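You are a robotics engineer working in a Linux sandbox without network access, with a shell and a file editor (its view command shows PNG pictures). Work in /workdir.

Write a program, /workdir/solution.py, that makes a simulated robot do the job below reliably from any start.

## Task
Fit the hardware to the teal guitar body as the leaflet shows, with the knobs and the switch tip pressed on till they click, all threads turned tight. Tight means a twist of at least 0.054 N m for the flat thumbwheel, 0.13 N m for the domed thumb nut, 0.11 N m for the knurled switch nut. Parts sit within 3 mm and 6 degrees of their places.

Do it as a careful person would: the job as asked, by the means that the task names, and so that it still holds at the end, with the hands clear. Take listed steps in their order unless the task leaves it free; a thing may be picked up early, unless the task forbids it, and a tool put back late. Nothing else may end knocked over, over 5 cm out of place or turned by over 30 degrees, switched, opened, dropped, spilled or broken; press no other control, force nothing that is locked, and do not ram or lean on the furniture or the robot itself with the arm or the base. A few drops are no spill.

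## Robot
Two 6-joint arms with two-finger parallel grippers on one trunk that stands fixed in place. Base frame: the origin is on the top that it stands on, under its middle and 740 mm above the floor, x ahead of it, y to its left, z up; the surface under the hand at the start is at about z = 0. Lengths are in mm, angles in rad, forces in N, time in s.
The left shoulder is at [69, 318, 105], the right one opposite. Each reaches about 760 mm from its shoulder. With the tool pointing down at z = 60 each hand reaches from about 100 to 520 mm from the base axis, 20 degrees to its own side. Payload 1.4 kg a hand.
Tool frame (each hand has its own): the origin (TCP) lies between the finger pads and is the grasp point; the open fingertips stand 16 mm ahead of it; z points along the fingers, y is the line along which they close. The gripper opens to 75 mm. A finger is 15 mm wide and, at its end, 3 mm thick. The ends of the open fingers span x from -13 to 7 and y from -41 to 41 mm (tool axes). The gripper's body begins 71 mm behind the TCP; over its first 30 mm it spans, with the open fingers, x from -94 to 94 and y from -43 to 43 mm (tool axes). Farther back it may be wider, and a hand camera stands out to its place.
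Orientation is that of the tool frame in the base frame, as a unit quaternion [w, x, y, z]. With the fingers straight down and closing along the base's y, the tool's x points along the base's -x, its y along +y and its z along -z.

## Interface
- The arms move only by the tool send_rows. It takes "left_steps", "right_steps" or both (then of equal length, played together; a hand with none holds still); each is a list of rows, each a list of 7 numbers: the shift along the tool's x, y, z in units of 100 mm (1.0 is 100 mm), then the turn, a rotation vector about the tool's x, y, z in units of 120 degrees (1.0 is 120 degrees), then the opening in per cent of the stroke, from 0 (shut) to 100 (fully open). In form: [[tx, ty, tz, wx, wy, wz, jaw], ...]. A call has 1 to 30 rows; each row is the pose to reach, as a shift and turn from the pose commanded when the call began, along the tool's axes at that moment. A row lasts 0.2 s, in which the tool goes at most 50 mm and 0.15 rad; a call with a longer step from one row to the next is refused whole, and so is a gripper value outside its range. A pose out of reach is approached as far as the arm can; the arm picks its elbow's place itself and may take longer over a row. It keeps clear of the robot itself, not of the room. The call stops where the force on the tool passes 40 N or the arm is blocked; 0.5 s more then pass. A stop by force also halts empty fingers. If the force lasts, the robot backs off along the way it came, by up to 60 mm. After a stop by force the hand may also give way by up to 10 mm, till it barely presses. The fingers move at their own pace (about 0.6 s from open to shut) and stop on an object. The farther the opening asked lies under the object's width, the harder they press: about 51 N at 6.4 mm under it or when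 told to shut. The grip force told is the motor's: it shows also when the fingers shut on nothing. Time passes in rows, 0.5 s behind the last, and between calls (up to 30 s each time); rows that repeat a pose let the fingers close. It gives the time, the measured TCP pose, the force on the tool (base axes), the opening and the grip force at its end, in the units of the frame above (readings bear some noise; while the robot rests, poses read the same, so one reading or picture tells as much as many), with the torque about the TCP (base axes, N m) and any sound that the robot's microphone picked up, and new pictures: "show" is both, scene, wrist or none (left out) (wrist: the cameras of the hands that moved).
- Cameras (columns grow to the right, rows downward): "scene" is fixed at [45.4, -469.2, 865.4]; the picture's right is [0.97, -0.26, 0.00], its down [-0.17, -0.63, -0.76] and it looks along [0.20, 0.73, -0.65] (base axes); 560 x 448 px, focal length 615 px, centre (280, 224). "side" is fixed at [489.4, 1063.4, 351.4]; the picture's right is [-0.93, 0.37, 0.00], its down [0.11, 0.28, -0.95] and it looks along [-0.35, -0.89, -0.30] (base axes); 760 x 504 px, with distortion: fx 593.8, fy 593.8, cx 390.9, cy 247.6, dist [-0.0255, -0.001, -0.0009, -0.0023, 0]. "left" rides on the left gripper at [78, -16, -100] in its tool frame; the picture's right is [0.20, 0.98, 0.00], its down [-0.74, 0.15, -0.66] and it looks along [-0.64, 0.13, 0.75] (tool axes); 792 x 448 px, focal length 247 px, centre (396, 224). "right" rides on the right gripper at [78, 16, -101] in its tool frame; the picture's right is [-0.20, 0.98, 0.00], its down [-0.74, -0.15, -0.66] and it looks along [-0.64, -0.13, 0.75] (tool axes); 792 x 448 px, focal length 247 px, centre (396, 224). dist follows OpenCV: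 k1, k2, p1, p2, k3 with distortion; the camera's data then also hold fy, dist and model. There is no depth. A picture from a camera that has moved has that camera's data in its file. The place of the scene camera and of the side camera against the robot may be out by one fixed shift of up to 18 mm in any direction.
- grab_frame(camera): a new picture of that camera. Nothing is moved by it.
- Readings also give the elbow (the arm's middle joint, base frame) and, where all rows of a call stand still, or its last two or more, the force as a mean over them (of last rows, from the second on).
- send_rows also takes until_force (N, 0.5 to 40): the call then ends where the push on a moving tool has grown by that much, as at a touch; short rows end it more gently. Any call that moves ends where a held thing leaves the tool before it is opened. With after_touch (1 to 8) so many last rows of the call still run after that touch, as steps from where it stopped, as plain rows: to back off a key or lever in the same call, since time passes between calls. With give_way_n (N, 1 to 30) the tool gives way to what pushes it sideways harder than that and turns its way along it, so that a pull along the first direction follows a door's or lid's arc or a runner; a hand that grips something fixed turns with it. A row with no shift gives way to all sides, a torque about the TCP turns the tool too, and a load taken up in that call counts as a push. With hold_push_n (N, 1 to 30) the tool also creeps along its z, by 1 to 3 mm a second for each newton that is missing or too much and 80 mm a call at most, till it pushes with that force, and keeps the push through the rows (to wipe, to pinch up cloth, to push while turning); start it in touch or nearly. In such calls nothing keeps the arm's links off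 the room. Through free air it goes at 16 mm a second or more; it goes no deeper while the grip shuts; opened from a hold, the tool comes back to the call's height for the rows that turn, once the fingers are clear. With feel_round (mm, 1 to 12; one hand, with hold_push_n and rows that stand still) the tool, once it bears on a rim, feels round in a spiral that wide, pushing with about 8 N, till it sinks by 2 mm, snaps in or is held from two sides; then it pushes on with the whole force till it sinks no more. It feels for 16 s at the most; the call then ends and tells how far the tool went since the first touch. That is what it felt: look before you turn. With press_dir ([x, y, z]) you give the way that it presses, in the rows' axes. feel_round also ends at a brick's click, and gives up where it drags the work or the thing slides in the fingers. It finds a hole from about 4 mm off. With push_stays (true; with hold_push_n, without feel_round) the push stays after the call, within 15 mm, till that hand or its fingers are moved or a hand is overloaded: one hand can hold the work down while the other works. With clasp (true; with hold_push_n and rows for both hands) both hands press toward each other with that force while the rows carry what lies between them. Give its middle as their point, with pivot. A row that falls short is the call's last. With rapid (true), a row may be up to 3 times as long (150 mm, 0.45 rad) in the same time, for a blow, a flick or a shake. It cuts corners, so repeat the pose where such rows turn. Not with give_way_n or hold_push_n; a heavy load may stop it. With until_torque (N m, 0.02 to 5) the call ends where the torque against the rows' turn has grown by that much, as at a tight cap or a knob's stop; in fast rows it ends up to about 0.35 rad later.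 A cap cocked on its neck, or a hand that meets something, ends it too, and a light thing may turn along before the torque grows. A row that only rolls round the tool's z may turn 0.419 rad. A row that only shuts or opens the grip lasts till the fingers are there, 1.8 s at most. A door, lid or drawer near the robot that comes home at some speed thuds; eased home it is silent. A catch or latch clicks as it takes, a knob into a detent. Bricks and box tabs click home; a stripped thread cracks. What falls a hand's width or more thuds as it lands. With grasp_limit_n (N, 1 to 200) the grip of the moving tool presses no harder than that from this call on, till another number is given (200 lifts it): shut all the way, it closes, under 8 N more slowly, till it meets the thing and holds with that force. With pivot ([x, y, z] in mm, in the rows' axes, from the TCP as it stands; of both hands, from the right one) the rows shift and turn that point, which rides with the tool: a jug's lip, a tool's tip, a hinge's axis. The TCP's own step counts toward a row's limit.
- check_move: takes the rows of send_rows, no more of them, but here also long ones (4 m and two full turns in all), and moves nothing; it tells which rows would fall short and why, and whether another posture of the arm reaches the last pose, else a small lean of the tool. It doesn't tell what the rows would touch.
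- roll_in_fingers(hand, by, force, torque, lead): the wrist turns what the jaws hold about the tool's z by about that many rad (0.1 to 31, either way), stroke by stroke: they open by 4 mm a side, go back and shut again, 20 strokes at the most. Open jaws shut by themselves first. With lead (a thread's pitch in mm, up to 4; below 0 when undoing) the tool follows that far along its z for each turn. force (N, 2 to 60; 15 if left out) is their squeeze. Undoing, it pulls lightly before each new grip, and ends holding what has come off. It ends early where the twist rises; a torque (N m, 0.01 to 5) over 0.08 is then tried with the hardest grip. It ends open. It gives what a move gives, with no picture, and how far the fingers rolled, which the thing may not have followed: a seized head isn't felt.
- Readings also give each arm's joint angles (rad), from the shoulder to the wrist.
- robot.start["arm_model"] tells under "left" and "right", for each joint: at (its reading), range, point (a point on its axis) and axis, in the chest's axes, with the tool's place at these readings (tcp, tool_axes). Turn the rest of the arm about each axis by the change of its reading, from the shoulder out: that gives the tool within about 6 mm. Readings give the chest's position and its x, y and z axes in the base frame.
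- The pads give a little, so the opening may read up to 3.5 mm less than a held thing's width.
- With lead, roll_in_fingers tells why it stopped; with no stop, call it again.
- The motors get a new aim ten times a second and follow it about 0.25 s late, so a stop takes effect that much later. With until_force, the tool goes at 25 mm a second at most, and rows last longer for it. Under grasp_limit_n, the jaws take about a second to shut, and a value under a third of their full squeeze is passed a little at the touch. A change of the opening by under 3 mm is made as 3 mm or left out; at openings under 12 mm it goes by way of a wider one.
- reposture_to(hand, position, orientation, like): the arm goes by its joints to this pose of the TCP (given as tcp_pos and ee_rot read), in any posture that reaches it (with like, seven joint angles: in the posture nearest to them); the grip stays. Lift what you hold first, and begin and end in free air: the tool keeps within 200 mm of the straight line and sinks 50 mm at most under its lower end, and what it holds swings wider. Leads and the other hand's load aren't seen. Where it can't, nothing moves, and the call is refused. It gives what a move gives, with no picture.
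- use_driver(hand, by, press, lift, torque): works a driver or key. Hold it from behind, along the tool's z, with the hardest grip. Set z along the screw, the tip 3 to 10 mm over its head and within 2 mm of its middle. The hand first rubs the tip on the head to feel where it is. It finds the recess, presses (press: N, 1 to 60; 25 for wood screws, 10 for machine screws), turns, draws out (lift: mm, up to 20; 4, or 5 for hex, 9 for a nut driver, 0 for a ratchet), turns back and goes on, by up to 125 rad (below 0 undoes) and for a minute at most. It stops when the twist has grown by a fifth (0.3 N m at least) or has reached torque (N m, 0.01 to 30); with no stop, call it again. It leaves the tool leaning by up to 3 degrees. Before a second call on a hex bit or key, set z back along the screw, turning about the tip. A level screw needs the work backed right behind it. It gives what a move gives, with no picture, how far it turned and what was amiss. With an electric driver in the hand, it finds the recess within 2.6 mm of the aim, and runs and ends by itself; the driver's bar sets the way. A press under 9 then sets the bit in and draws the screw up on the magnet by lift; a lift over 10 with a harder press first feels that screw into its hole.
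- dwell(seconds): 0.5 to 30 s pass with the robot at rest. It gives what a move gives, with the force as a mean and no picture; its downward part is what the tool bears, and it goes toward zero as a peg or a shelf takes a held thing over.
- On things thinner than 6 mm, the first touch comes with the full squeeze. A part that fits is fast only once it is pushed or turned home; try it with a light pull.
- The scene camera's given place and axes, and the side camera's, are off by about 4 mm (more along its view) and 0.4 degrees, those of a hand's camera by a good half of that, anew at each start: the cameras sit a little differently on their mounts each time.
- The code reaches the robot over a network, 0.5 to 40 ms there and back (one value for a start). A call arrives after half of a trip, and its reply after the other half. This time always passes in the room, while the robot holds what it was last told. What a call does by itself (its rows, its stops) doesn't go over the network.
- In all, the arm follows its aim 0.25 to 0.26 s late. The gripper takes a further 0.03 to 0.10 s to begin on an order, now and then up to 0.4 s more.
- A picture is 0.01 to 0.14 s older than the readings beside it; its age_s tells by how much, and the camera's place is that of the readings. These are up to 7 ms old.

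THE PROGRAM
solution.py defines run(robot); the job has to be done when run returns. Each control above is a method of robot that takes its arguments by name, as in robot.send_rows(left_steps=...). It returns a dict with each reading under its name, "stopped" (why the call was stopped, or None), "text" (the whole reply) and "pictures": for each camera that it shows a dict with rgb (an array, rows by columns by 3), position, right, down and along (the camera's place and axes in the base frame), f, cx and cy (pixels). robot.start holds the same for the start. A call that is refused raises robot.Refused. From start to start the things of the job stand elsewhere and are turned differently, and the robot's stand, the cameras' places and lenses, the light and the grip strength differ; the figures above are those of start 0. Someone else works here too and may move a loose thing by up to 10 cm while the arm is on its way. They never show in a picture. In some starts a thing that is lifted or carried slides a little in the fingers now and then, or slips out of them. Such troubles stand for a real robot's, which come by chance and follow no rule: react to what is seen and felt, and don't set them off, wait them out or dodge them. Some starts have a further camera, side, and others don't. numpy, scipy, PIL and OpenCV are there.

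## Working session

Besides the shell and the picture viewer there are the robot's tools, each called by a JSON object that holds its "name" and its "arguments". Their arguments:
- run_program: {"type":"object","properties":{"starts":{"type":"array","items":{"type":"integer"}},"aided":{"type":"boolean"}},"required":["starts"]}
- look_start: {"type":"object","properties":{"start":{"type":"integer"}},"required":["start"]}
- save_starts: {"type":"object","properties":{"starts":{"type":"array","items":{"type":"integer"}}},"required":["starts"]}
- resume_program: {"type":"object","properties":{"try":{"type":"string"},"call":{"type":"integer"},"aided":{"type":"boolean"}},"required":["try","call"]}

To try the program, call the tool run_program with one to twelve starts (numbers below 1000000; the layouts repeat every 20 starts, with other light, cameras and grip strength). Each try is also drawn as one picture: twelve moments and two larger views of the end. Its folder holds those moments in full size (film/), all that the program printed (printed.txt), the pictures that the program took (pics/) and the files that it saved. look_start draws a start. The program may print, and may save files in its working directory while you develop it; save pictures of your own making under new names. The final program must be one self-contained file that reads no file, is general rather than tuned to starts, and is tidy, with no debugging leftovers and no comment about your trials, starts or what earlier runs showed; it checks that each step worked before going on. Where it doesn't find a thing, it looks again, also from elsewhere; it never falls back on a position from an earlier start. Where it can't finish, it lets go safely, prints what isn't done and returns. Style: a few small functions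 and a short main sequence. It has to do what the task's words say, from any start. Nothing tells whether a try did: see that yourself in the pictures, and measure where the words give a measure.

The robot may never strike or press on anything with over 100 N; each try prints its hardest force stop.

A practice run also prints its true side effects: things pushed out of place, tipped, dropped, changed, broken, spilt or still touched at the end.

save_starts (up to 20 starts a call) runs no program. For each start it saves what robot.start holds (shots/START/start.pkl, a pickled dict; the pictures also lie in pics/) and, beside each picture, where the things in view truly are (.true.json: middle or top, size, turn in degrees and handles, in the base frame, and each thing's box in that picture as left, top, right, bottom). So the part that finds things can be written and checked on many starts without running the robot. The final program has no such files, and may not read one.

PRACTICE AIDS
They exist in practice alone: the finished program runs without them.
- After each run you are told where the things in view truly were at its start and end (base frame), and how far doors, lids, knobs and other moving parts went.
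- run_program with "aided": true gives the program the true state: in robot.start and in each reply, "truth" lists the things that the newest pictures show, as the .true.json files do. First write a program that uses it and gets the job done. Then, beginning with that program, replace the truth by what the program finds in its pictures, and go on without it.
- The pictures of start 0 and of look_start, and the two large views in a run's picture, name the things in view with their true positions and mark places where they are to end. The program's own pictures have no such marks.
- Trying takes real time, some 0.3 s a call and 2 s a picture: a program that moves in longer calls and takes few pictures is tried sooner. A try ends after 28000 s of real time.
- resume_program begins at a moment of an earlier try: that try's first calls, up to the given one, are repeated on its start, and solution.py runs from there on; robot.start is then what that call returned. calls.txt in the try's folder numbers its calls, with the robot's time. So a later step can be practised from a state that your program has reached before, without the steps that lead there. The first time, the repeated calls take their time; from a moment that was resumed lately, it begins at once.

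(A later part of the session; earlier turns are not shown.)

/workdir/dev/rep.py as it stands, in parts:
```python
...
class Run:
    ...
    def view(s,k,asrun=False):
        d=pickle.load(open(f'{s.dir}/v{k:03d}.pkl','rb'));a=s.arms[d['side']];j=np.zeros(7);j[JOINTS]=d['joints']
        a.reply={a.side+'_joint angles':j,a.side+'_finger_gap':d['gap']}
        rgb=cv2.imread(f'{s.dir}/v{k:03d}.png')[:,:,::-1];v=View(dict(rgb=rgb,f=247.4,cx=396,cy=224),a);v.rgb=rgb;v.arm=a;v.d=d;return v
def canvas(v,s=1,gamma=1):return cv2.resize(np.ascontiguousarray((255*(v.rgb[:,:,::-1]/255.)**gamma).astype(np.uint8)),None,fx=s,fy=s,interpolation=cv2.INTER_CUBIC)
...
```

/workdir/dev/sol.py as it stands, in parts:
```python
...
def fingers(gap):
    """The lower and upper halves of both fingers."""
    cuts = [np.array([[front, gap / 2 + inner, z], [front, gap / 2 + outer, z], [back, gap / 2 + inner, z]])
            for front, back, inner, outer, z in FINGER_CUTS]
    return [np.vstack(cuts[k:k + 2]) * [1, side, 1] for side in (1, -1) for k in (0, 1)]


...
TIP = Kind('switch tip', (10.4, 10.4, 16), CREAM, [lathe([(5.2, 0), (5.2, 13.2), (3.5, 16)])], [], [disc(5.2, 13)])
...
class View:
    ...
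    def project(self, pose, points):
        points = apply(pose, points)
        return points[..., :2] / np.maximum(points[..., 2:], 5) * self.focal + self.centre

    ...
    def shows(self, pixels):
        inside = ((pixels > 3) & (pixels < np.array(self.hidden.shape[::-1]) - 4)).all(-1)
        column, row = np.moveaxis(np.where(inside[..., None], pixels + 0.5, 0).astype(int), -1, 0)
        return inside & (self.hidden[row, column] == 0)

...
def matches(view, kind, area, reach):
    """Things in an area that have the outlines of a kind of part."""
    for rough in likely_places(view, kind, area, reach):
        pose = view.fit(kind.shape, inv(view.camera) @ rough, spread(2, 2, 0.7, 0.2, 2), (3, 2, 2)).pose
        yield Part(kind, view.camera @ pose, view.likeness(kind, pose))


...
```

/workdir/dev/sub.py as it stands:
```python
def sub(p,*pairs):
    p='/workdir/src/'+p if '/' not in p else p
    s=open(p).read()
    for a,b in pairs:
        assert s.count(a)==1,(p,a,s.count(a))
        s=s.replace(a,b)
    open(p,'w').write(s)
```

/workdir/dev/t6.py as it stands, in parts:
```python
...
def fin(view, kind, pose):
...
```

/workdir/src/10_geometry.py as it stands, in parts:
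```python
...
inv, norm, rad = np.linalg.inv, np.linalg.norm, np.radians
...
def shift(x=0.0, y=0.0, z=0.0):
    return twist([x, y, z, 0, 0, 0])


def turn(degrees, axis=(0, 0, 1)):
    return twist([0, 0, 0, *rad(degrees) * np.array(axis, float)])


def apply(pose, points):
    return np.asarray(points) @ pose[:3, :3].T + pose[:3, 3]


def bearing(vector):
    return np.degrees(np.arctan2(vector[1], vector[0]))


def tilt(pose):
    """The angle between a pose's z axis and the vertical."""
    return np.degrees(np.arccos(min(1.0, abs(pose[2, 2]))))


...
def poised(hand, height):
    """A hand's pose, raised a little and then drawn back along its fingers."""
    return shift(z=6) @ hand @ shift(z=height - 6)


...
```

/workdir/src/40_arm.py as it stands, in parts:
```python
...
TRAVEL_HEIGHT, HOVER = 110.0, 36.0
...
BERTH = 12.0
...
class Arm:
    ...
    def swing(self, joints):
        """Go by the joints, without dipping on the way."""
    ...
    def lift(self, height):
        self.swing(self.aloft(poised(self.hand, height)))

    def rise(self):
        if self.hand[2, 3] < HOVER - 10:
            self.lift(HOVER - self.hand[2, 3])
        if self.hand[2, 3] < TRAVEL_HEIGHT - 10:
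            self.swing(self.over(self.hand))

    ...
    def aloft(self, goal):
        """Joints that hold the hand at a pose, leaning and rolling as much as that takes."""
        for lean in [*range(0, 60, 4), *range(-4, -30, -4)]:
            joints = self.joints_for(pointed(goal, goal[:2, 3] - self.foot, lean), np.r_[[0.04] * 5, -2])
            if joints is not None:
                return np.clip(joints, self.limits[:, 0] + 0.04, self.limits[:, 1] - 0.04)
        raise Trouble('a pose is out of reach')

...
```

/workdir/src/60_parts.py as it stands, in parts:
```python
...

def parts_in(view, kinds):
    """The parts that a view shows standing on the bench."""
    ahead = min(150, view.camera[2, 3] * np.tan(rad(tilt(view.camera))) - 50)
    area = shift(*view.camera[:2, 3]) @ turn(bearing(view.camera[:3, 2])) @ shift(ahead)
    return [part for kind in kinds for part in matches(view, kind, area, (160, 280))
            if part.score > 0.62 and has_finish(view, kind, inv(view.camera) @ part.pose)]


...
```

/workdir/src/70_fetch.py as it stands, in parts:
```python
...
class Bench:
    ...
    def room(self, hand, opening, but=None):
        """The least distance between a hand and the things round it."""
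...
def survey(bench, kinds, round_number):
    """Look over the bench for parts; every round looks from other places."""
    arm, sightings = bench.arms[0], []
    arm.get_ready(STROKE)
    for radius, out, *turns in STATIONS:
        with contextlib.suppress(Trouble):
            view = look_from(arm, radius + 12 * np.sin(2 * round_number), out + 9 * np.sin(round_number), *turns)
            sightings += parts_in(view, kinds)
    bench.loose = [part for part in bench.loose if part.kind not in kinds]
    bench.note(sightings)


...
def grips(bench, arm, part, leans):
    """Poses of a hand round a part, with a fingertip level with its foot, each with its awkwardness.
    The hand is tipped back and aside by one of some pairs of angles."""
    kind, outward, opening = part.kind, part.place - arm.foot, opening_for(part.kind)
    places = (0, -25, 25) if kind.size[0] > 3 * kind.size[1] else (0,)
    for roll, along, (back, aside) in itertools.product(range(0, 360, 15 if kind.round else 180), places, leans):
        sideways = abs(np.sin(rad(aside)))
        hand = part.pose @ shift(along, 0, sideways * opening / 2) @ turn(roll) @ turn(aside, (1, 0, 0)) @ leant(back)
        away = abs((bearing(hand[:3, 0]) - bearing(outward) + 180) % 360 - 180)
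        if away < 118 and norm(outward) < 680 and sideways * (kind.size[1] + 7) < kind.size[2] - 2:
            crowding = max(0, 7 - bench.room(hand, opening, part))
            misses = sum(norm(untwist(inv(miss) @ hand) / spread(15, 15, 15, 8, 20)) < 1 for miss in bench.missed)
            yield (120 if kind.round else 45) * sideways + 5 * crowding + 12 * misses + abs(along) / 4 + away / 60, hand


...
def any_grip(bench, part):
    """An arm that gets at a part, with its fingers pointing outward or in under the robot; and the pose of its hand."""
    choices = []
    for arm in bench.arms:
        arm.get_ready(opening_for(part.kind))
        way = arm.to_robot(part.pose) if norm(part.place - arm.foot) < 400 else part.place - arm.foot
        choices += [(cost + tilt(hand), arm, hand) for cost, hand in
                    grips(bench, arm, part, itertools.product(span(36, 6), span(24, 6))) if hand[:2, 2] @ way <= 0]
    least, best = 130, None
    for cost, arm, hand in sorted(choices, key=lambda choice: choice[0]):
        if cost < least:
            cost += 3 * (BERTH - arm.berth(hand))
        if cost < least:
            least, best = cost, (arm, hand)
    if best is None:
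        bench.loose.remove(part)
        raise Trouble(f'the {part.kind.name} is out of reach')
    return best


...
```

```bash
cd /workdir; for s in 93 95; do grep -v "cpu\|view" runs/035_start$s/log.txt | cut -c1-220 | tail -n +18 | grep -v "^  #.* $" ; done
```

```text
orange knob [193.4  319.28   0.02   0.     0.   -35.64] 0.966226899316676
orange knob [267.98 418.2    0.23   0.     0.   -35.76] 0.9724160476406404
gold pickup [282.25 312.84  -1.15   0.     0.    86.69] 0.9536220797809454
ring [399.29 308.64  -0.16   0.     0.    76.82] 0.9677207065240678
thumbwheel [169.69 397.39  -0.13   0.     0.    40.66] 0.9653110423529552
thumbwheel [204.79 472.05   0.23   0.     0.    14.87] 0.9624022555601098
washer [329.1  415.32   0.53   0.     0.    83.27] 0.9768486313143994
black knob [340.15 497.61  -0.04   0.     0.    61.62] 0.9465543224670494
switch nut [402.01 419.1   -0.47   0.     0.    63.95] 0.9756643339566767
ring [494.34 302.68  -0.36   0.     0.    86.14] 0.930665844846808
bridge [ 504.66  431.14   -0.12    0.      0.   -111.81] 0.9746751799968562
black knob [455.67 506.77  -0.05   0.     0.    25.35] 0.9288844275050416
domed nut [289.57 506.38   0.2    0.     0.   152.05] 0.8693529218445702
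jack plate [398.37 508.57   0.53   0.     0.    91.77] 0.8969203122496885
tailpiece [620.33 450.32  -0.33   0.     0.    95.58] 0.9508226793047234
black pickup [166.81 224.54   0.9    0.     0.    99.99] 0.87339433256847
domed nut [336.48 358.37   0.09   0.     0.    61.6 ] 0.8651692958219862
switch tip [107.45 194.76  -0.07   0.     0.   -35.71] 0.8872064328915366
tailpiece [169.05 607.72   0.29   0.     0.   177.07] 0.6949984047787923
GRIP left roll -45 pitch 0 side -6 12.0 16.19034242661509 42
    spot [165.11 222.38   1.15  -0.11  -0.01  99.74] score 0.83 moved [-1.71 -2.16] -0.24974308917313692
    part [165.4  222.43   2.53   0.    -0.    99.73] like 0.80
    landed True [ 0.45 -0.23]
    spot [151.91 119.3    3.34  -0.12   0.05  90.49] score 0.84 moved [0.59 0.45] 0.4867176969942193
    part [150.99 118.59   2.64  -0.     0.    90.01] like 0.82
    landed True [0.21 0.49]
    held [ -1.57   0.   -13.75] [  -1.19    0.11  -13.75   -1.      0.   -179.99] like 0.82 sup 0.69
GRIP left roll 30 pitch -24 side 0 8.0 -3.7365513786231546 1316
    spot [107.2  192.81   2.24   0.    -0.01  -0.  ] score 0.93 moved [-0.25 -1.95] 0
  #1322 t=221.2 rows l n=5 {'hold_push_n': 3} z=41.3 Fz=9.9 gap=24.4 left hand out of reach, approached as far as the arm can: row 2 (row 2: the arm would meet the robot's body; short by 0.0 mm and 0.0 rad)
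  #1323 t=222.1 rows l n=5 {'hold_push_n': 3} z=41.4 Fz=6.3 gap=24.4 left hand out of reach, approached as far as the arm can: row 2 (row 2: the arm would meet the robot's body; short by 0.0 mm and 0.0 rad)
    part [106.   192.94   2.34   0.    -0.   -35.71] like 0.86
    landed False [0.52 1.98]
  #1325 t=222.9 rows l n=1  z=41.4 Fz=6.7 gap=24.4 left hand out of reach, approached as far as the arm can: row 1 (row 1: the arm would meet the robot's body; short by 3.0 mm and 0.035 rad)
  #1326 t=223.6 rows l n=2  z=41.4 Fz=6.6 gap=24.4 left hand out of reach, approached as far as the arm can: row 1 (row 1: the arm would meet the robot's body; short by 6.0 mm and 0.017 rad)
  #1327 t=224.3 rows l n=5 {'hold_push_n': 3} z=41.4 Fz=6.8 gap=24.4 left hand out of reach, approached as far as the arm can: row 1 (row 1: the arm would meet the robot's body; short by 0.0 mm and 0.0 rad)
  #1328 t=225.1 rows l n=5 {'hold_push_n': 3} z=41.4 Fz=7.0 gap=24.4 left hand out of reach, approached as far as the arm can: row 1 (row 1: the arm would meet the robot's body; short by 0.0 mm and 0.0 rad)
    part [105.72 193.01   2.34   0.    -0.   -35.71] like 0.82
    landed False [0.76 2.09]
  #1330 t=225.9 rows l n=1  z=41.4 Fz=6.6 gap=24.4 left hand out of reach, approached as far as the arm can: row 1 (row 1: the arm would meet the robot's body; short by 4.0 mm and 0.035 rad)
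  #1331 t=226.6 rows l n=2  z=41.4 Fz=6.4 gap=24.4 left hand out of reach, approached as far as the arm can: row 1 (row 1: the arm would meet the robot's body; short by 6.0 mm and 0.017 rad)
  #1332 t=227.3 rows l n=5 {'hold_push_n': 3} z=41.4 Fz=7.0 gap=24.4 left hand out of reach, approached as far as the arm can: row 1 (row 1: the arm would meet the robot's body; short by 0.0 mm and 0.0 rad)
  #1333 t=228.1 rows l n=5 {'hold_push_n': 3} z=41.4 Fz=6.7 gap=24.4 left hand out of reach, approached as far as the arm can: row 1 (row 1: the arm would meet the robot's body; short by 0.0 mm and 0.0 rad)
    part [107.22 192.73   2.34   0.    -0.   -35.71] like 0.76
    landed False [-0.5   1.43]
  #1336 t=229.6 rows l n=2  z=41.4 Fz=7.6 gap=24.4 left hand out of reach, approached as far as the arm can: row 1 (row 1: the arm would meet the robot's body; short by 6.0 mm and 0.017 rad)
  #1337 t=230.3 rows l n=5 {'hold_push_n': 3} z=41.4 Fz=7.4 gap=24.4 left hand out of reach, approached as far as the arm can: row 1 (row 1: the arm would meet the robot's body; short by 0.0 mm and 0.0 rad)
  #1338 t=231.0 rows l n=5 {'hold_push_n': 3} z=41.4 Fz=6.7 gap=24.4 left hand out of reach, approached as far as the arm can: row 1 (row 1: the arm would meet the robot's body; short by 0.0 mm and 0.0 rad)
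    part [107.23 192.75   2.34   0.    -0.   -35.71] like 0.76
    landed False [-0.49  1.42]
  #1341 t=232.6 rows l n=1  z=41.4 Fz=6.7 gap=24.4 left hand out of reach, approached as far as the arm can: row 1 (row 1: the arm would meet the robot's body; short by 17.0 mm and 0.0 rad)
TROUBLE the robot is in the way of its left hand
  #1342 t=233.4 rows l n=1  z=41.4 Fz=6.5 gap=24.4 left hand out of reach, approached as far as the arm can: row 1 (row 1: the arm would meet the robot's body; short by 18.0 mm and 0.0 rad)
TROUBLE the robot is in the way of its left hand
  #1343 t=234.2 rows l n=1  z=41.4 Fz=6.8 gap=24.4 left hand out of reach, approached as far as the arm can: row 1 (row 1: the arm would meet the robot's body; short by 18.0 mm and 0.0 rad)
TROUBLE the robot is in the way of its left hand
switch nut [374.8  502.76   0.04   0.     0.    86.55] 0.9746136738228763
orange knob [101.07 425.85   0.23   0.     0.    86.39] 0.9691491501709046
orange knob [231.49 530.07  -0.04   0.     0.    20.01] 0.9693358877786612
thumbwheel [261.95 590.92   0.02   0.     0.    20.09] 0.9614304387137904
washer [276.53 539.1   -0.11   0.     0.   116.77] 0.9655728627909499
black knob [367.7  560.32   0.09   0.     0.    26.11] 0.9480150704510258
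gold pickup [299.03 434.29   0.7    0.     0.   -82.03] 0.9282915607639923
black knob [311.26 594.86   0.4    0.     0.    26.12] 0.9591695938988295
bridge [410.51 579.33   0.29   0.     0.   -82.38] 0.9518033890946416
ring [450.49 418.22   0.36   0.     0.    72.69] 0.9465485987887928
ring [370.35 415.58   1.17   0.     0.    89.12] 0.9685695479058184
jack plate [365.68 623.29   0.64   0.     0.   -91.66] 0.933307441154801
tailpiece [471.45 600.26   0.54   0.     0.   117.17] 0.9573177670712347
thumbwheel [138.9  652.89   0.18   0.     0.    11.02] 0.959399124834348
black pickup [204.64 446.42   1.08   0.     0.    84.33] 0.8799563272007984
domed nut [265.99 634.31   0.07   0.     0.    10.98] 0.863602919559633
domed nut [146.55 572.18   0.02   0.     0.    61.91] 0.8508058871666627
switch tip [100.06 239.19  -0.09   0.     0.   -29.78] 0.7263841512793309
GRIP left roll 42 pitch -12 side 0 4.0 8.54337191219846 248
    spot [ 98.01 238.67   3.22  -0.     0.    -0.08] score 0.85 moved [-2.05 -0.52] 0
  #252 t=112.4 rows l n=3  z=50.6 Fz=0.6 gap=24.6 left hand out of reach, approached as far as the arm can: row 1 (row 1: the arm would meet the robot's body; short by 3.0 mm and 0.0 rad)
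    dropped []
    dropped []
    dropped [(array([101.16, 237.1 ,   3.13,   0.  ,   0.  ,   0.01]), np.float64(0.74))]
    dropped [(array([101.16, 237.1 ,   3.13,   0.  ,   0.  ,   0.01]), np.float64(0.74))]
    dropped [(array([101.16, 237.1 ,   3.13,   0.  ,   0.  ,   0.01]), np.float64(0.74))]
TROUBLE the robot is in the way of its left hand
GRIP left roll 59 pitch -12 side 12 12.0 9.926565310311634 602
    spot [ 99.8  239.15   3.19   0.01   0.    -0.04] score 0.94 moved [-1.36  2.05] 0
    part [ 99.33 238.62   2.96   0.    -0.     0.01] like 0.92
    landed True [-0.18  1.69]
    spot [151.11 117.69   2.97  -0.    -0.01   0.01] score 0.91 moved [0.6  0.29] 0
    part [ 151.06  116.97    2.05   -0.     -0.   -120.  ] like 0.87
    landed True [0.14 0.43]
    held [-0.14  0.   -0.03] [-0.46  0.02 -0.03 -0.    0.14  0.  ] like 0.91 sup 0.97
```

```bash
cd /workdir/dev; cat > t6b.py <<'P'
exec(open('t6.py').read().split('R=Run')[0])
R=Run(sys.argv[1]); at=np.array([float(sys.argv[2]),float(sys.argv[3])]); out=[]
for k in eval(sys.argv[4]):
    v=R.view(k); p=v.project(inv(v.camera),np.array([[*at,8]]))
    if not v.shows(p)[0]: continue
    ahead = min(150, v.camera[2, 3] * np.tan(rad(tilt(v.camera))) - 50)
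    area = shift(*v.camera[:2, 3]) @ turn(bearing(v.camera[:3, 2])) @ shift(ahead)
    ms=[m for m in matches(v,TIP,area,(160,280)) if norm(m.place-at)<15]
    print(k, p.round(), 'local', apply(inv(area),[*at,0]).round(), [(m.place.round(1), round(m.score,2), fin(v,TIP,inv(v.camera)@m.pose)) for m in ms])
for k in (6,10,17): out.append(cv2.resize(canvas(R.view(k)),None,fx=.66,fy=.66,interpolation=cv2.INTER_AREA))
cv2.imwrite(f'/tmp/{sys.argv[1]}.png',np.hstack(out))
P
python3 t6b.py 035_start95 99 239 "range(1,18)"; python3 t6b.py 035_start93 107 193 "range(1,18)"; python3 -c "
import cv2,numpy as np
cv2.imwrite('/tmp/a.png',np.vstack([cv2.imread('/tmp/035_start95.png'),cv2.imread('/tmp/035_start93.png')]))"
```

```text
1 [[110. 130.]] local [ -62. -267.    0.] [(array([ 99., 239.]), np.float64(0.66), (array([ 0.31, -0.04,  0.01], dtype=float32), np.float64(0.9583333333333334), array([1.  , 0.96, 1.  ])))]
2 [[180. 137.]] local [ -58. -205.    0.] [(array([102.3, 249.9]), np.float64(0.36), (array([ 0.38, -0.12, -0.02], dtype=float32), np.float64(0.3541666666666667), array([0.35, 1.  , 1.  ])))]
3 [[273. 176.]] local [ -17. -129.    0.] []
6 [[400.  38.]] local [-105.   30.    0.] [(array([100.1, 239.2]), np.float64(0.73), (array([ 0.34, -0.16,  0.  ], dtype=float32), np.float64(1.0), array([1., 1., 1.])))]
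12 [[597. 168.]] local [-28. 206.   0.] []
1 [[135. 176.]] local [ -20. -271.    0.] []
2 [[208. 175.]] local [ -17. -196.    0.] [(array([105.9, 192. ]), np.float64(0.74), (array([ 0.26, -0.21, -0.02], dtype=float32), np.float64(1.0), array([1., 1., 1.])))]
5 [[313.  33.]] local [-135.  -59.    0.] [(array([108.9, 192.1]), np.float64(0.81), (array([ 0.48, -0.31, -0.01], dtype=float32), np.float64(1.0), array([1., 1., 1.])))]
6 [[363.  54.]] local [-106.  -16.    0.] [(array([107.4, 194.8]), np.float64(0.89), (array([ 0.53, -0.21, -0.01], dtype=float32), np.float64(1.0), array([1., 1., 1.]))), (array([115.5, 190. ]), np.float64(0.59), (array([-0.32, -0.05, -0.  ], dtype=float32), np.float64(0.875), array([1.  , 0.88, 1.  ])))]
12 [[650. 142.]] local [-55. 242.   0.] [(array([108.2, 193.2]), np.float64(0.76), (array([ 0.32, -0.25, -0.01], dtype=float32), np.float64(1.0), array([1., 1., 1.])))]
```

View /tmp/a.png

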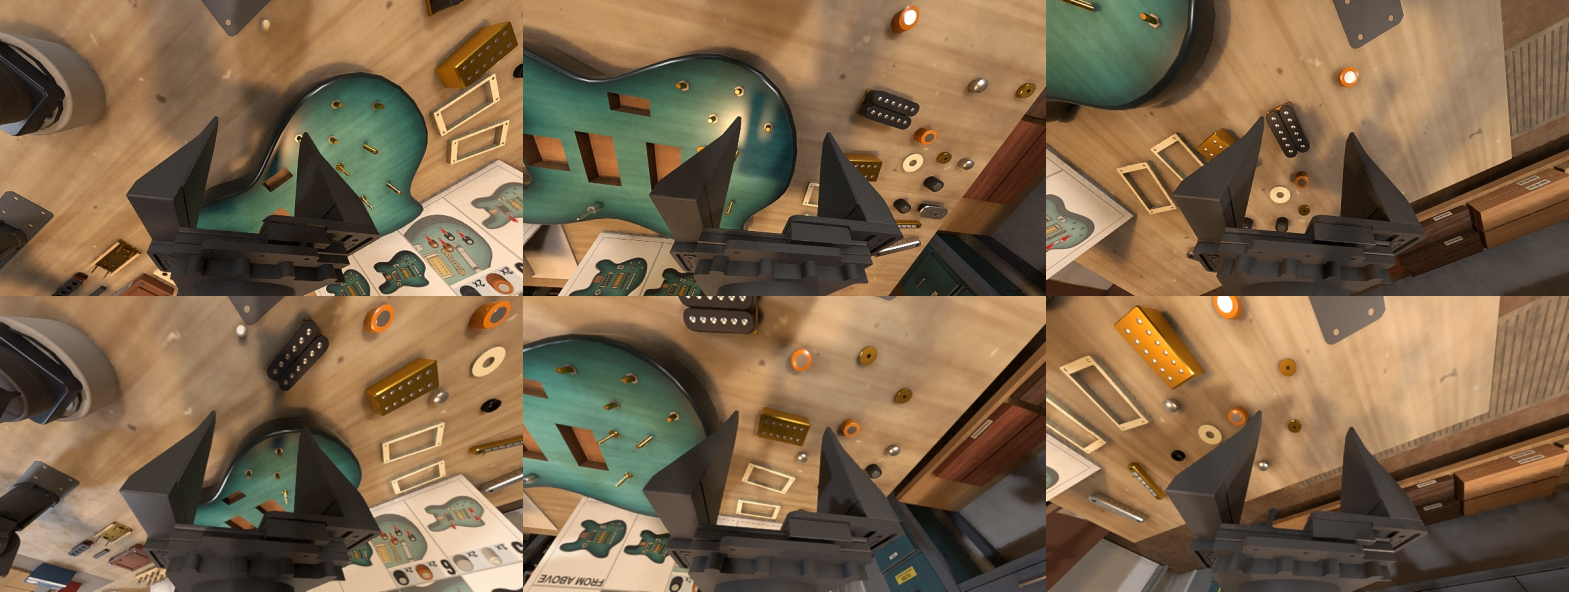

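```bash
cd /workdir/dev; python3 - <<'P'
from sub import sub
sub('70_fetch.py',('''            crowding = max(0, 7 - bench.room(hand, opening, part))
''','''            crowding = np.exp(-bench.room(hand, opening, part) / 2.5)
'''),
('''yield (120 if kind.round else 45) * sideways + 5 * crowding + 12 * misses''','''yield 60 * sideways + 50 * crowding + 12 * misses'''),
('''cost += 3 * (BERTH''','''cost += 4 * (BERTH'''),
('''parts_in(view, kinds)''','''parts_in(view, kinds, min(0.62, 0.67 - 0.05 * round_number))'''))
sub('60_parts.py',('''def parts_in(view, kinds):
    """The parts that a view shows standing on the bench."""''','''def parts_in(view, kinds, least_score):
    """The parts that a view shows standing on the bench."""'''),('''if part.score > 0.62 and has_finish''','''if part.score > least_score and has_finish'''))
sub('40_arm.py',('''        self.swing(self.aloft(poised(self.hand, height)))
''','''        """Draw the hand back along its fingers."""
        self.swing(self.aloft(self.hand @ shift(z=height)))
'''),('''        if self.hand[2, 3] < HOVER - 10:
            self.lift(HOVER - self.hand[2, 3])
''','''        with contextlib.suppress(Trouble):
            if self.hand[2, 3] < HOVER - 10:
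                self.lift(HOVER - self.hand[2, 3])
'''))
P
python3 build.py dbg.py e_mech.py
```

```text
(no output)
```

{"name": "run_program", "arguments": {"starts": [113,115,99,81,82,84]}}

```text
start 113: the program ran to its end; ended at 1638 s after 3834 calls; force stops 0; side effects: none; picture: runs/036_start113/film.png
truly, at the start (base frame, mm): open black pickup middle [148.0, 227.0, 13.0], turned 12.0 degrees; cream pickup ring middle [377.0, 322.0, 4.0], turned -11.0 degrees; covered gold pickup middle [261.0, 321.0, 13.0], turned 0.0 degrees; cream pickup ring middle [474.0, 318.0, 4.0], turned -1.0 degrees; saddle bridge middle [476.0, 449.0, 7.0], turned -19.0 degrees; tailpiece middle [591.0, 473.0, 7.0], turned 10.0 degrees; jack plate middle [369.0, 520.0, 9.0], turned -85.0 degrees; cream switch washer middle [301.0, 425.0, 2.0], turned -92.0 degrees; flat thumbwheel middle [147.0, 397.0, 3.0], turned -101.0 degrees; domed thumb nut middle [261.0, 511.0, 7.0], turned -60.0 degrees; flat thumbwheel middle [178.0, 471.0, 3.0], turned -75.0 degrees; domed thumb nut middle [313.0, 367.0, 7.0], turned -75.0 degrees; black knob middle [423.0, 522.0, 8.0], turned -119.0 degrees; black knob middle [310.0, 503.0, 8.0], turned -104.0 degrees; orange knob middle [171.0, 319.0, 8.0], turned -87.0 degrees; orange knob middle [240.0, 419.0, 8.0], turned -100.0 degrees
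truly, at the end (base frame, mm): open black pickup middle [344.0, -10.0, 42.0], turned -90.0 degrees; cream pickup ring middle [344.0, 66.0, 47.0], turned -91.0 degrees; covered gold pickup middle [344.0, 66.0, 42.0], turned -90.0 degrees; cream pickup ring middle [344.0, -10.0, 47.0], turned 90.0 degrees; saddle bridge middle [344.0, 112.0, 58.0], turned -90.0 degrees; tailpiece middle [344.0, 154.0, 50.0], turned 90.0 degrees; jack plate middle [266.0, 33.0, 40.0], turned 89.0 degrees; cream switch washer middle [417.0, -24.0, 45.0], turned 97.0 degrees; flat thumbwheel middle [308.0, 111.0, 48.0], turned 57.0 degrees; domed thumb nut middle [304.0, 153.0, 64.0], turned -119.0 degrees; flat thumbwheel middle [382.0, 111.0, 48.0], turned 117.0 degrees; domed thumb nut middle [386.0, 153.0, 63.0], turned -100.0 degrees; black knob middle [262.0, 187.0, 52.0], turned 149.0 degrees; black knob middle [229.0, 149.0, 52.0], turned 128.0 degrees; orange knob middle [265.0, 123.0, 52.0], turned 81.0 degrees; orange knob middle [235.0, 91.0, 52.0], turned 88.0 degrees

start 115: the program ran to its end; ended at 1384 s after 1766 calls; force stops 0; side effects: none; picture: runs/036_start115/film.png
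truly, at the start (base frame, mm): open black pickup middle [216.0, 445.0, 13.0], turned -5.0 degrees; cream pickup ring middle [380.0, 416.0, 4.0], turned -1.0 degrees; covered gold pickup middle [311.0, 434.0, 13.0], turned 8.0 degrees; cream pickup ring middle [459.0, 418.0, 4.0], turned -17.0 degrees; saddle bridge middle [422.0, 577.0, 7.0], turned 8.0 degrees; tailpiece middle [483.0, 598.0, 7.0], turned 28.0 degrees; jack plate middle [377.0, 621.0, 9.0], turned -90.0 degrees; cream switch washer middle [290.0, 536.0, 2.0], turned -86.0 degrees; flat thumbwheel middle [150.0, 646.0, 3.0], turned -87.0 degrees; domed thumb nut middle [274.0, 629.0, 7.0], turned -90.0 degrees; flat thumbwheel middle [272.0, 586.0, 3.0], turned -79.0 degrees; domed thumb nut middle [160.0, 566.0, 7.0], turned -104.0 degrees; black knob middle [376.0, 558.0, 8.0], turned -112.0 degrees; black knob middle [321.0, 591.0, 8.0], turned -115.0 degrees; orange knob middle [114.0, 424.0, 8.0], turned -118.0 degrees; orange knob middle [242.0, 527.0, 8.0], turned -108.0 degrees
truly, at the end (base frame, mm): open black pickup middle [345.0, 88.0, 42.0], turned -90.0 degrees; cream pickup ring middle [345.0, 165.0, 47.0], turned -90.0 degrees; covered gold pickup middle [345.0, 165.0, 42.0], turned -90.0 degrees; cream pickup ring middle [345.0, 87.0, 47.0], turned -90.0 degrees; saddle bridge middle [346.0, 211.0, 58.0], turned -90.0 degrees; tailpiece middle [346.0, 253.0, 50.0], turned -90.0 degrees; jack plate middle [267.0, 134.0, 40.0], turned -92.0 degrees; cream switch washer middle [417.0, 74.0, 45.0], turned -53.0 degrees; flat thumbwheel middle [382.0, 211.0, 48.0], turned 99.0 degrees; domed thumb nut middle [304.0, 253.0, 63.0], turned -131.0 degrees; flat thumbwheel middle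 [308.0, 211.0, 48.0], turned 99.0 degrees; domed thumb nut middle [386.0, 253.0, 63.0], turned 175.0 degrees; black knob middle [263.0, 287.0, 52.0], turned -173.0 degrees; black knob middle [229.0, 249.0, 52.0], turned 169.0 degrees; orange knob middle [235.0, 191.0, 52.0], turned 109.0 degrees; orange knob middle [265.0, 223.0, 52.0], turned 162.0 degrees

start 99: the program ran to its end; ended at 1134 s after 974 calls; force stops 0; side effects: none; picture: runs/036_start99/film.png
truly, at the start (base frame, mm): open black pickup middle [174.0, 426.0, 13.0], turned -31.0 degrees; cream pickup ring middle [382.0, 417.0, 4.0], turned 13.0 degrees; covered gold pickup middle [289.0, 400.0, 13.0], turned -13.0 degrees; cream pickup ring middle [462.0, 393.0, 4.0], turned -1.0 degrees; saddle bridge middle [416.0, 561.0, 7.0], turned 2.0 degrees; tailpiece middle [503.0, 580.0, 7.0], turned -32.0 degrees; jack plate middle [375.0, 605.0, 9.0], turned -92.0 degrees; cream switch washer middle [308.0, 496.0, 2.0], turned -77.0 degrees; flat thumbwheel middle [118.0, 630.0, 3.0], turned -74.0 degrees; domed thumb nut middle [175.0, 586.0, 7.0], turned -99.0 degrees; flat thumbwheel middle [230.0, 619.0, 3.0], turned -61.0 degrees; domed thumb nut middle [136.0, 562.0, 7.0], turned -110.0 degrees; black knob middle [262.0, 562.0, 8.0], turned -88.0 degrees; black knob middle [313.0, 582.0, 8.0], turned -73.0 degrees; orange knob middle [189.0, 528.0, 8.0], turned -111.0 degrees; orange knob middle [238.0, 478.0, 8.0], turned -81.0 degrees
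truly, at the end (base frame, mm): open black pickup middle [345.0, 89.0, 42.0], turned -90.0 degrees; cream pickup ring middle [345.0, 166.0, 47.0], turned -90.0 degrees; covered gold pickup middle [345.0, 166.0, 42.0], turned -90.0 degrees; cream pickup ring middle [344.0, 89.0, 47.0], turned -90.0 degrees; saddle bridge middle [344.0, 212.0, 58.0], turned -90.0 degrees; tailpiece middle [344.0, 254.0, 50.0], turned -90.0 degrees; jack plate middle [267.0, 133.0, 40.0], turned 89.0 degrees; cream switch washer middle [417.0, 75.0, 45.0], turned -45.0 degrees; flat thumbwheel middle [382.0, 212.0, 48.0], turned -49.0 degrees; domed thumb nut middle [386.0, 254.0, 63.0], turned -165.0 degrees; flat thumbwheel middle [308.0, 212.0, 48.0], turned -26.0 degrees; domed thumb nut middle [304.0, 253.0, 63.0], turned 159.0 degrees; black knob middle [229.0, 249.0, 52.0], turned -133.0 degrees; black knob middle [263.0, 287.0, 52.0], turned -109.0 degrees; orange knob middle [265.0, 223.0, 52.0], turned -148.0 degrees; orange knob middle [235.0, 191.0, 52.0], turned -143.0 degrees

start 81: the program ran to its end; ended at 1460 s after 1401 calls; force stops 0; side effects: none; picture: runs/036_start81/film.png
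truly, at the start (base frame, mm): open black pickup middle [122.0, 154.0, 13.0], turned -6.0 degrees; cream pickup ring middle [328.0, 217.0, 4.0], turned 0.0 degrees; covered gold pickup middle [240.0, 247.0, 13.0], turned 18.0 degrees; cream pickup ring middle [448.0, 229.0, 4.0], turned -16.0 degrees; saddle bridge middle [413.0, 403.0, 7.0], turned 0.0 degrees; tailpiece middle [463.0, 357.0, 7.0], turned 4.0 degrees; jack plate middle [372.0, 429.0, 9.0], turned -78.0 degrees; cream switch washer middle [313.0, 318.0, 2.0], turned -82.0 degrees; flat thumbwheel middle [155.0, 419.0, 3.0], turned -91.0 degrees; domed thumb nut middle [129.0, 373.0, 7.0], turned -78.0 degrees; flat thumbwheel middle [143.0, 242.0, 3.0], turned -115.0 degrees; domed thumb nut middle [169.0, 370.0, 7.0], turned -89.0 degrees; black knob middle [278.0, 366.0, 8.0], turned -89.0 degrees; black knob middle [416.0, 329.0, 8.0], turned -91.0 degrees; orange knob middle [163.0, 310.0, 8.0], turned -84.0 degrees; orange knob middle [251.0, 318.0, 8.0], turned -100.0 degrees
truly, at the end (base frame, mm): open black pickup middle [344.0, -111.0, 42.0], turned -90.0 degrees; cream pickup ring middle [345.0, -35.0, 47.0], turned 90.0 degrees; covered gold pickup middle [344.0, -36.0, 42.0], turned 90.0 degrees; cream pickup ring middle [344.0, -111.0, 47.0], turned -90.0 degrees; saddle bridge middle [345.0, 11.0, 58.0], turned -90.0 degrees; tailpiece middle [346.0, 52.0, 50.0], turned -91.0 degrees; jack plate middle [267.0, -67.0, 40.0], turned 89.0 degrees; cream switch washer middle [417.0, -125.0, 45.0], turned -67.0 degrees; flat thumbwheel middle [308.0, 11.0, 48.0], turned 62.0 degrees; domed thumb nut middle [386.0, 53.0, 63.0], turned -97.0 degrees; flat thumbwheel middle [382.0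, 11.0, 48.0], turned 61.0 degrees; domed thumb nut middle [304.0, 53.0, 63.0], turned -86.0 degrees; black knob middle [263.0, 87.0, 52.0], turned 75.0 degrees; black knob middle [229.0, 49.0, 52.0], turned 100.0 degrees; orange knob middle [235.0, -9.0, 52.0], turned 157.0 degrees; orange knob middle [265.0, 23.0, 52.0], turned 120.0 degrees

start 82: the program ran to its end; ended at 1532 s after 1428 calls; force stops 0; side effects: none; picture: runs/036_start82/film.png
truly, at the start (base frame, mm): open black pickup middle [107.0, 16.0, 13.0], turned 7.0 degrees; cream pickup ring middle [360.0, 103.0, 4.0], turned 8.0 degrees; covered gold pickup middle [171.0, 132.0, 13.0], turned 35.0 degrees; cream pickup ring middle [467.0, 128.0, 4.0], turned 1.0 degrees; saddle bridge middle [428.0, 312.0, 7.0], turned -10.0 degrees; tailpiece middle [489.0, 291.0, 7.0], turned 19.0 degrees; jack plate middle [369.0, 322.0, 9.0], turned -94.0 degrees; cream switch washer middle [249.0, 95.0, 2.0], turned -99.0 degrees; flat thumbwheel middle [256.0, 293.0, 3.0], turned -124.0 degrees; domed thumb nut middle [173.0, 299.0, 7.0], turned -105.0 degrees; flat thumbwheel middle [128.0, 264.0, 3.0], turned -80.0 degrees; domed thumb nut middle [269.0, 152.0, 7.0], turned -103.0 degrees; black knob middle [378.0, 225.0, 8.0], turned -60.0 degrees; black knob middle [304.0, 303.0, 8.0], turned -90.0 degrees; orange knob middle [125.0, 217.0, 8.0], turned -110.0 degrees; orange knob middle [235.0, 237.0, 8.0], turned -86.0 degrees
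truly, at the end (base frame, mm): open black pickup middle [346.0, -211.0, 42.0], turned -90.0 degrees; cream pickup ring middle [346.0, -135.0, 47.0], turned -90.0 degrees; covered gold pickup middle [345.0, -135.0, 42.0], turned -90.0 degrees; cream pickup ring middle [347.0, -211.0, 47.0], turned -90.0 degrees; saddle bridge middle [346.0, -88.0, 58.0], turned -90.0 degrees; tailpiece middle [346.0, -47.0, 50.0], turned -90.0 degrees; jack plate middle [268.0, -166.0, 40.0], turned -91.0 degrees; cream switch washer middle [417.0, -225.0, 45.0], turned 104.0 degrees; flat thumbwheel middle [308.0, -89.0, 48.0], turned 68.0 degrees; domed thumb nut middle [304.0, -47.0, 63.0], turned -151.0 degrees; flat thumbwheel middle [382.0, -89.0, 48.0], turned 146.0 degrees; domed thumb nut middle [386.0, -47.0, 63.0], turned -34.0 degrees; black knob middle [263.0, -13.0, 52.0], turned 161.0 degrees; black knob middle [229.0, -51.0, 52.0], turned -48.0 degrees; orange knob middle [265.0, -77.0, 52.0], turned 92.0 degrees; orange knob middle [235.0, -109.0, 52.0], turned 110.0 degrees

start 84: the program ran to its end; ended at 586 s after 533 calls; force stops 0; side effects: none; picture: runs/036_start84/film.png
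truly, at the start (base frame, mm): open black pickup middle [138.0, 200.0, 13.0], turned -27.0 degrees; cream pickup ring middle [365.0, 208.0, 4.0], turned -11.0 degrees; covered gold pickup middle [286.0, 235.0, 13.0], turned 19.0 degrees; cream pickup ring middle [453.0, 217.0, 4.0], turned -12.0 degrees; saddle bridge middle [436.0, 411.0, 7.0], turned 3.0 degrees; tailpiece middle [527.0, 359.0, 7.0], turned 19.0 degrees; jack plate middle [387.0, 425.0, 9.0], turned -72.0 degrees; cream switch washer middle [364.0, 296.0, 2.0], turned -95.0 degrees; flat thumbwheel middle [278.0, 389.0, 3.0], turned -93.0 degrees; domed thumb nut middle [148.0, 370.0, 7.0], turned -81.0 degrees; flat thumbwheel middle [133.0, 323.0, 3.0], turned -66.0 degrees; domed thumb nut middle [221.0, 238.0, 7.0], turned -62.0 degrees; black knob middle [198.0, 368.0, 8.0], turned -54.0 degrees; black knob middle [393.0, 343.0, 8.0], turned -93.0 degrees; orange knob middle [211.0, 301.0, 8.0], turned -84.0 degrees; orange knob middle [254.0, 316.0, 8.0], turned -95.0 degrees
truly, at the end (base frame, mm): open black pickup middle [344.0, -111.0, 42.0], turned 90.0 degrees; cream pickup ring middle [365.0, 208.0, 4.0], turned -11.0 degrees; covered gold pickup middle [345.0, -35.0, 42.0], turned -89.0 degrees; cream pickup ring middle [453.0, 217.0, 4.0], turned -12.0 degrees; saddle bridge middle [436.0, 411.0, 7.0], turned 3.0 degrees; tailpiece middle [527.0, 359.0, 7.0], turned 19.0 degrees; jack plate middle [267.0, -68.0, 40.0], turned 89.0 degrees; cream switch washer middle [418.0, -125.0, 45.0], turned 144.0 degrees; flat thumbwheel middle [313.0, -5.0, 46.0], turned 57.0 degrees; domed thumb nut middle [148.0, 370.0, 7.0], turned -81.0 degrees; flat thumbwheel middle [133.0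, 323.0, 3.0], turned -66.0 degrees; domed thumb nut middle [221.0, 238.0, 7.0], turned -62.0 degrees; black knob middle [198.0, 368.0, 8.0], turned -54.0 degrees; black knob middle [393.0, 343.0, 8.0], turned -93.0 degrees; orange knob middle [211.0, 301.0, 8.0], turned -84.0 degrees; orange knob middle [254.0, 316.0, 8.0], turned -95.0 degrees
Stopped because the thumbwheel is not on its place. Not fitted: thumbwheel, thumbwheel, ring, ring, switch nut, tailpiece, bridge, switch tip, domed nut, domed nut, orange knob, orange knob, black knob, black knob
```

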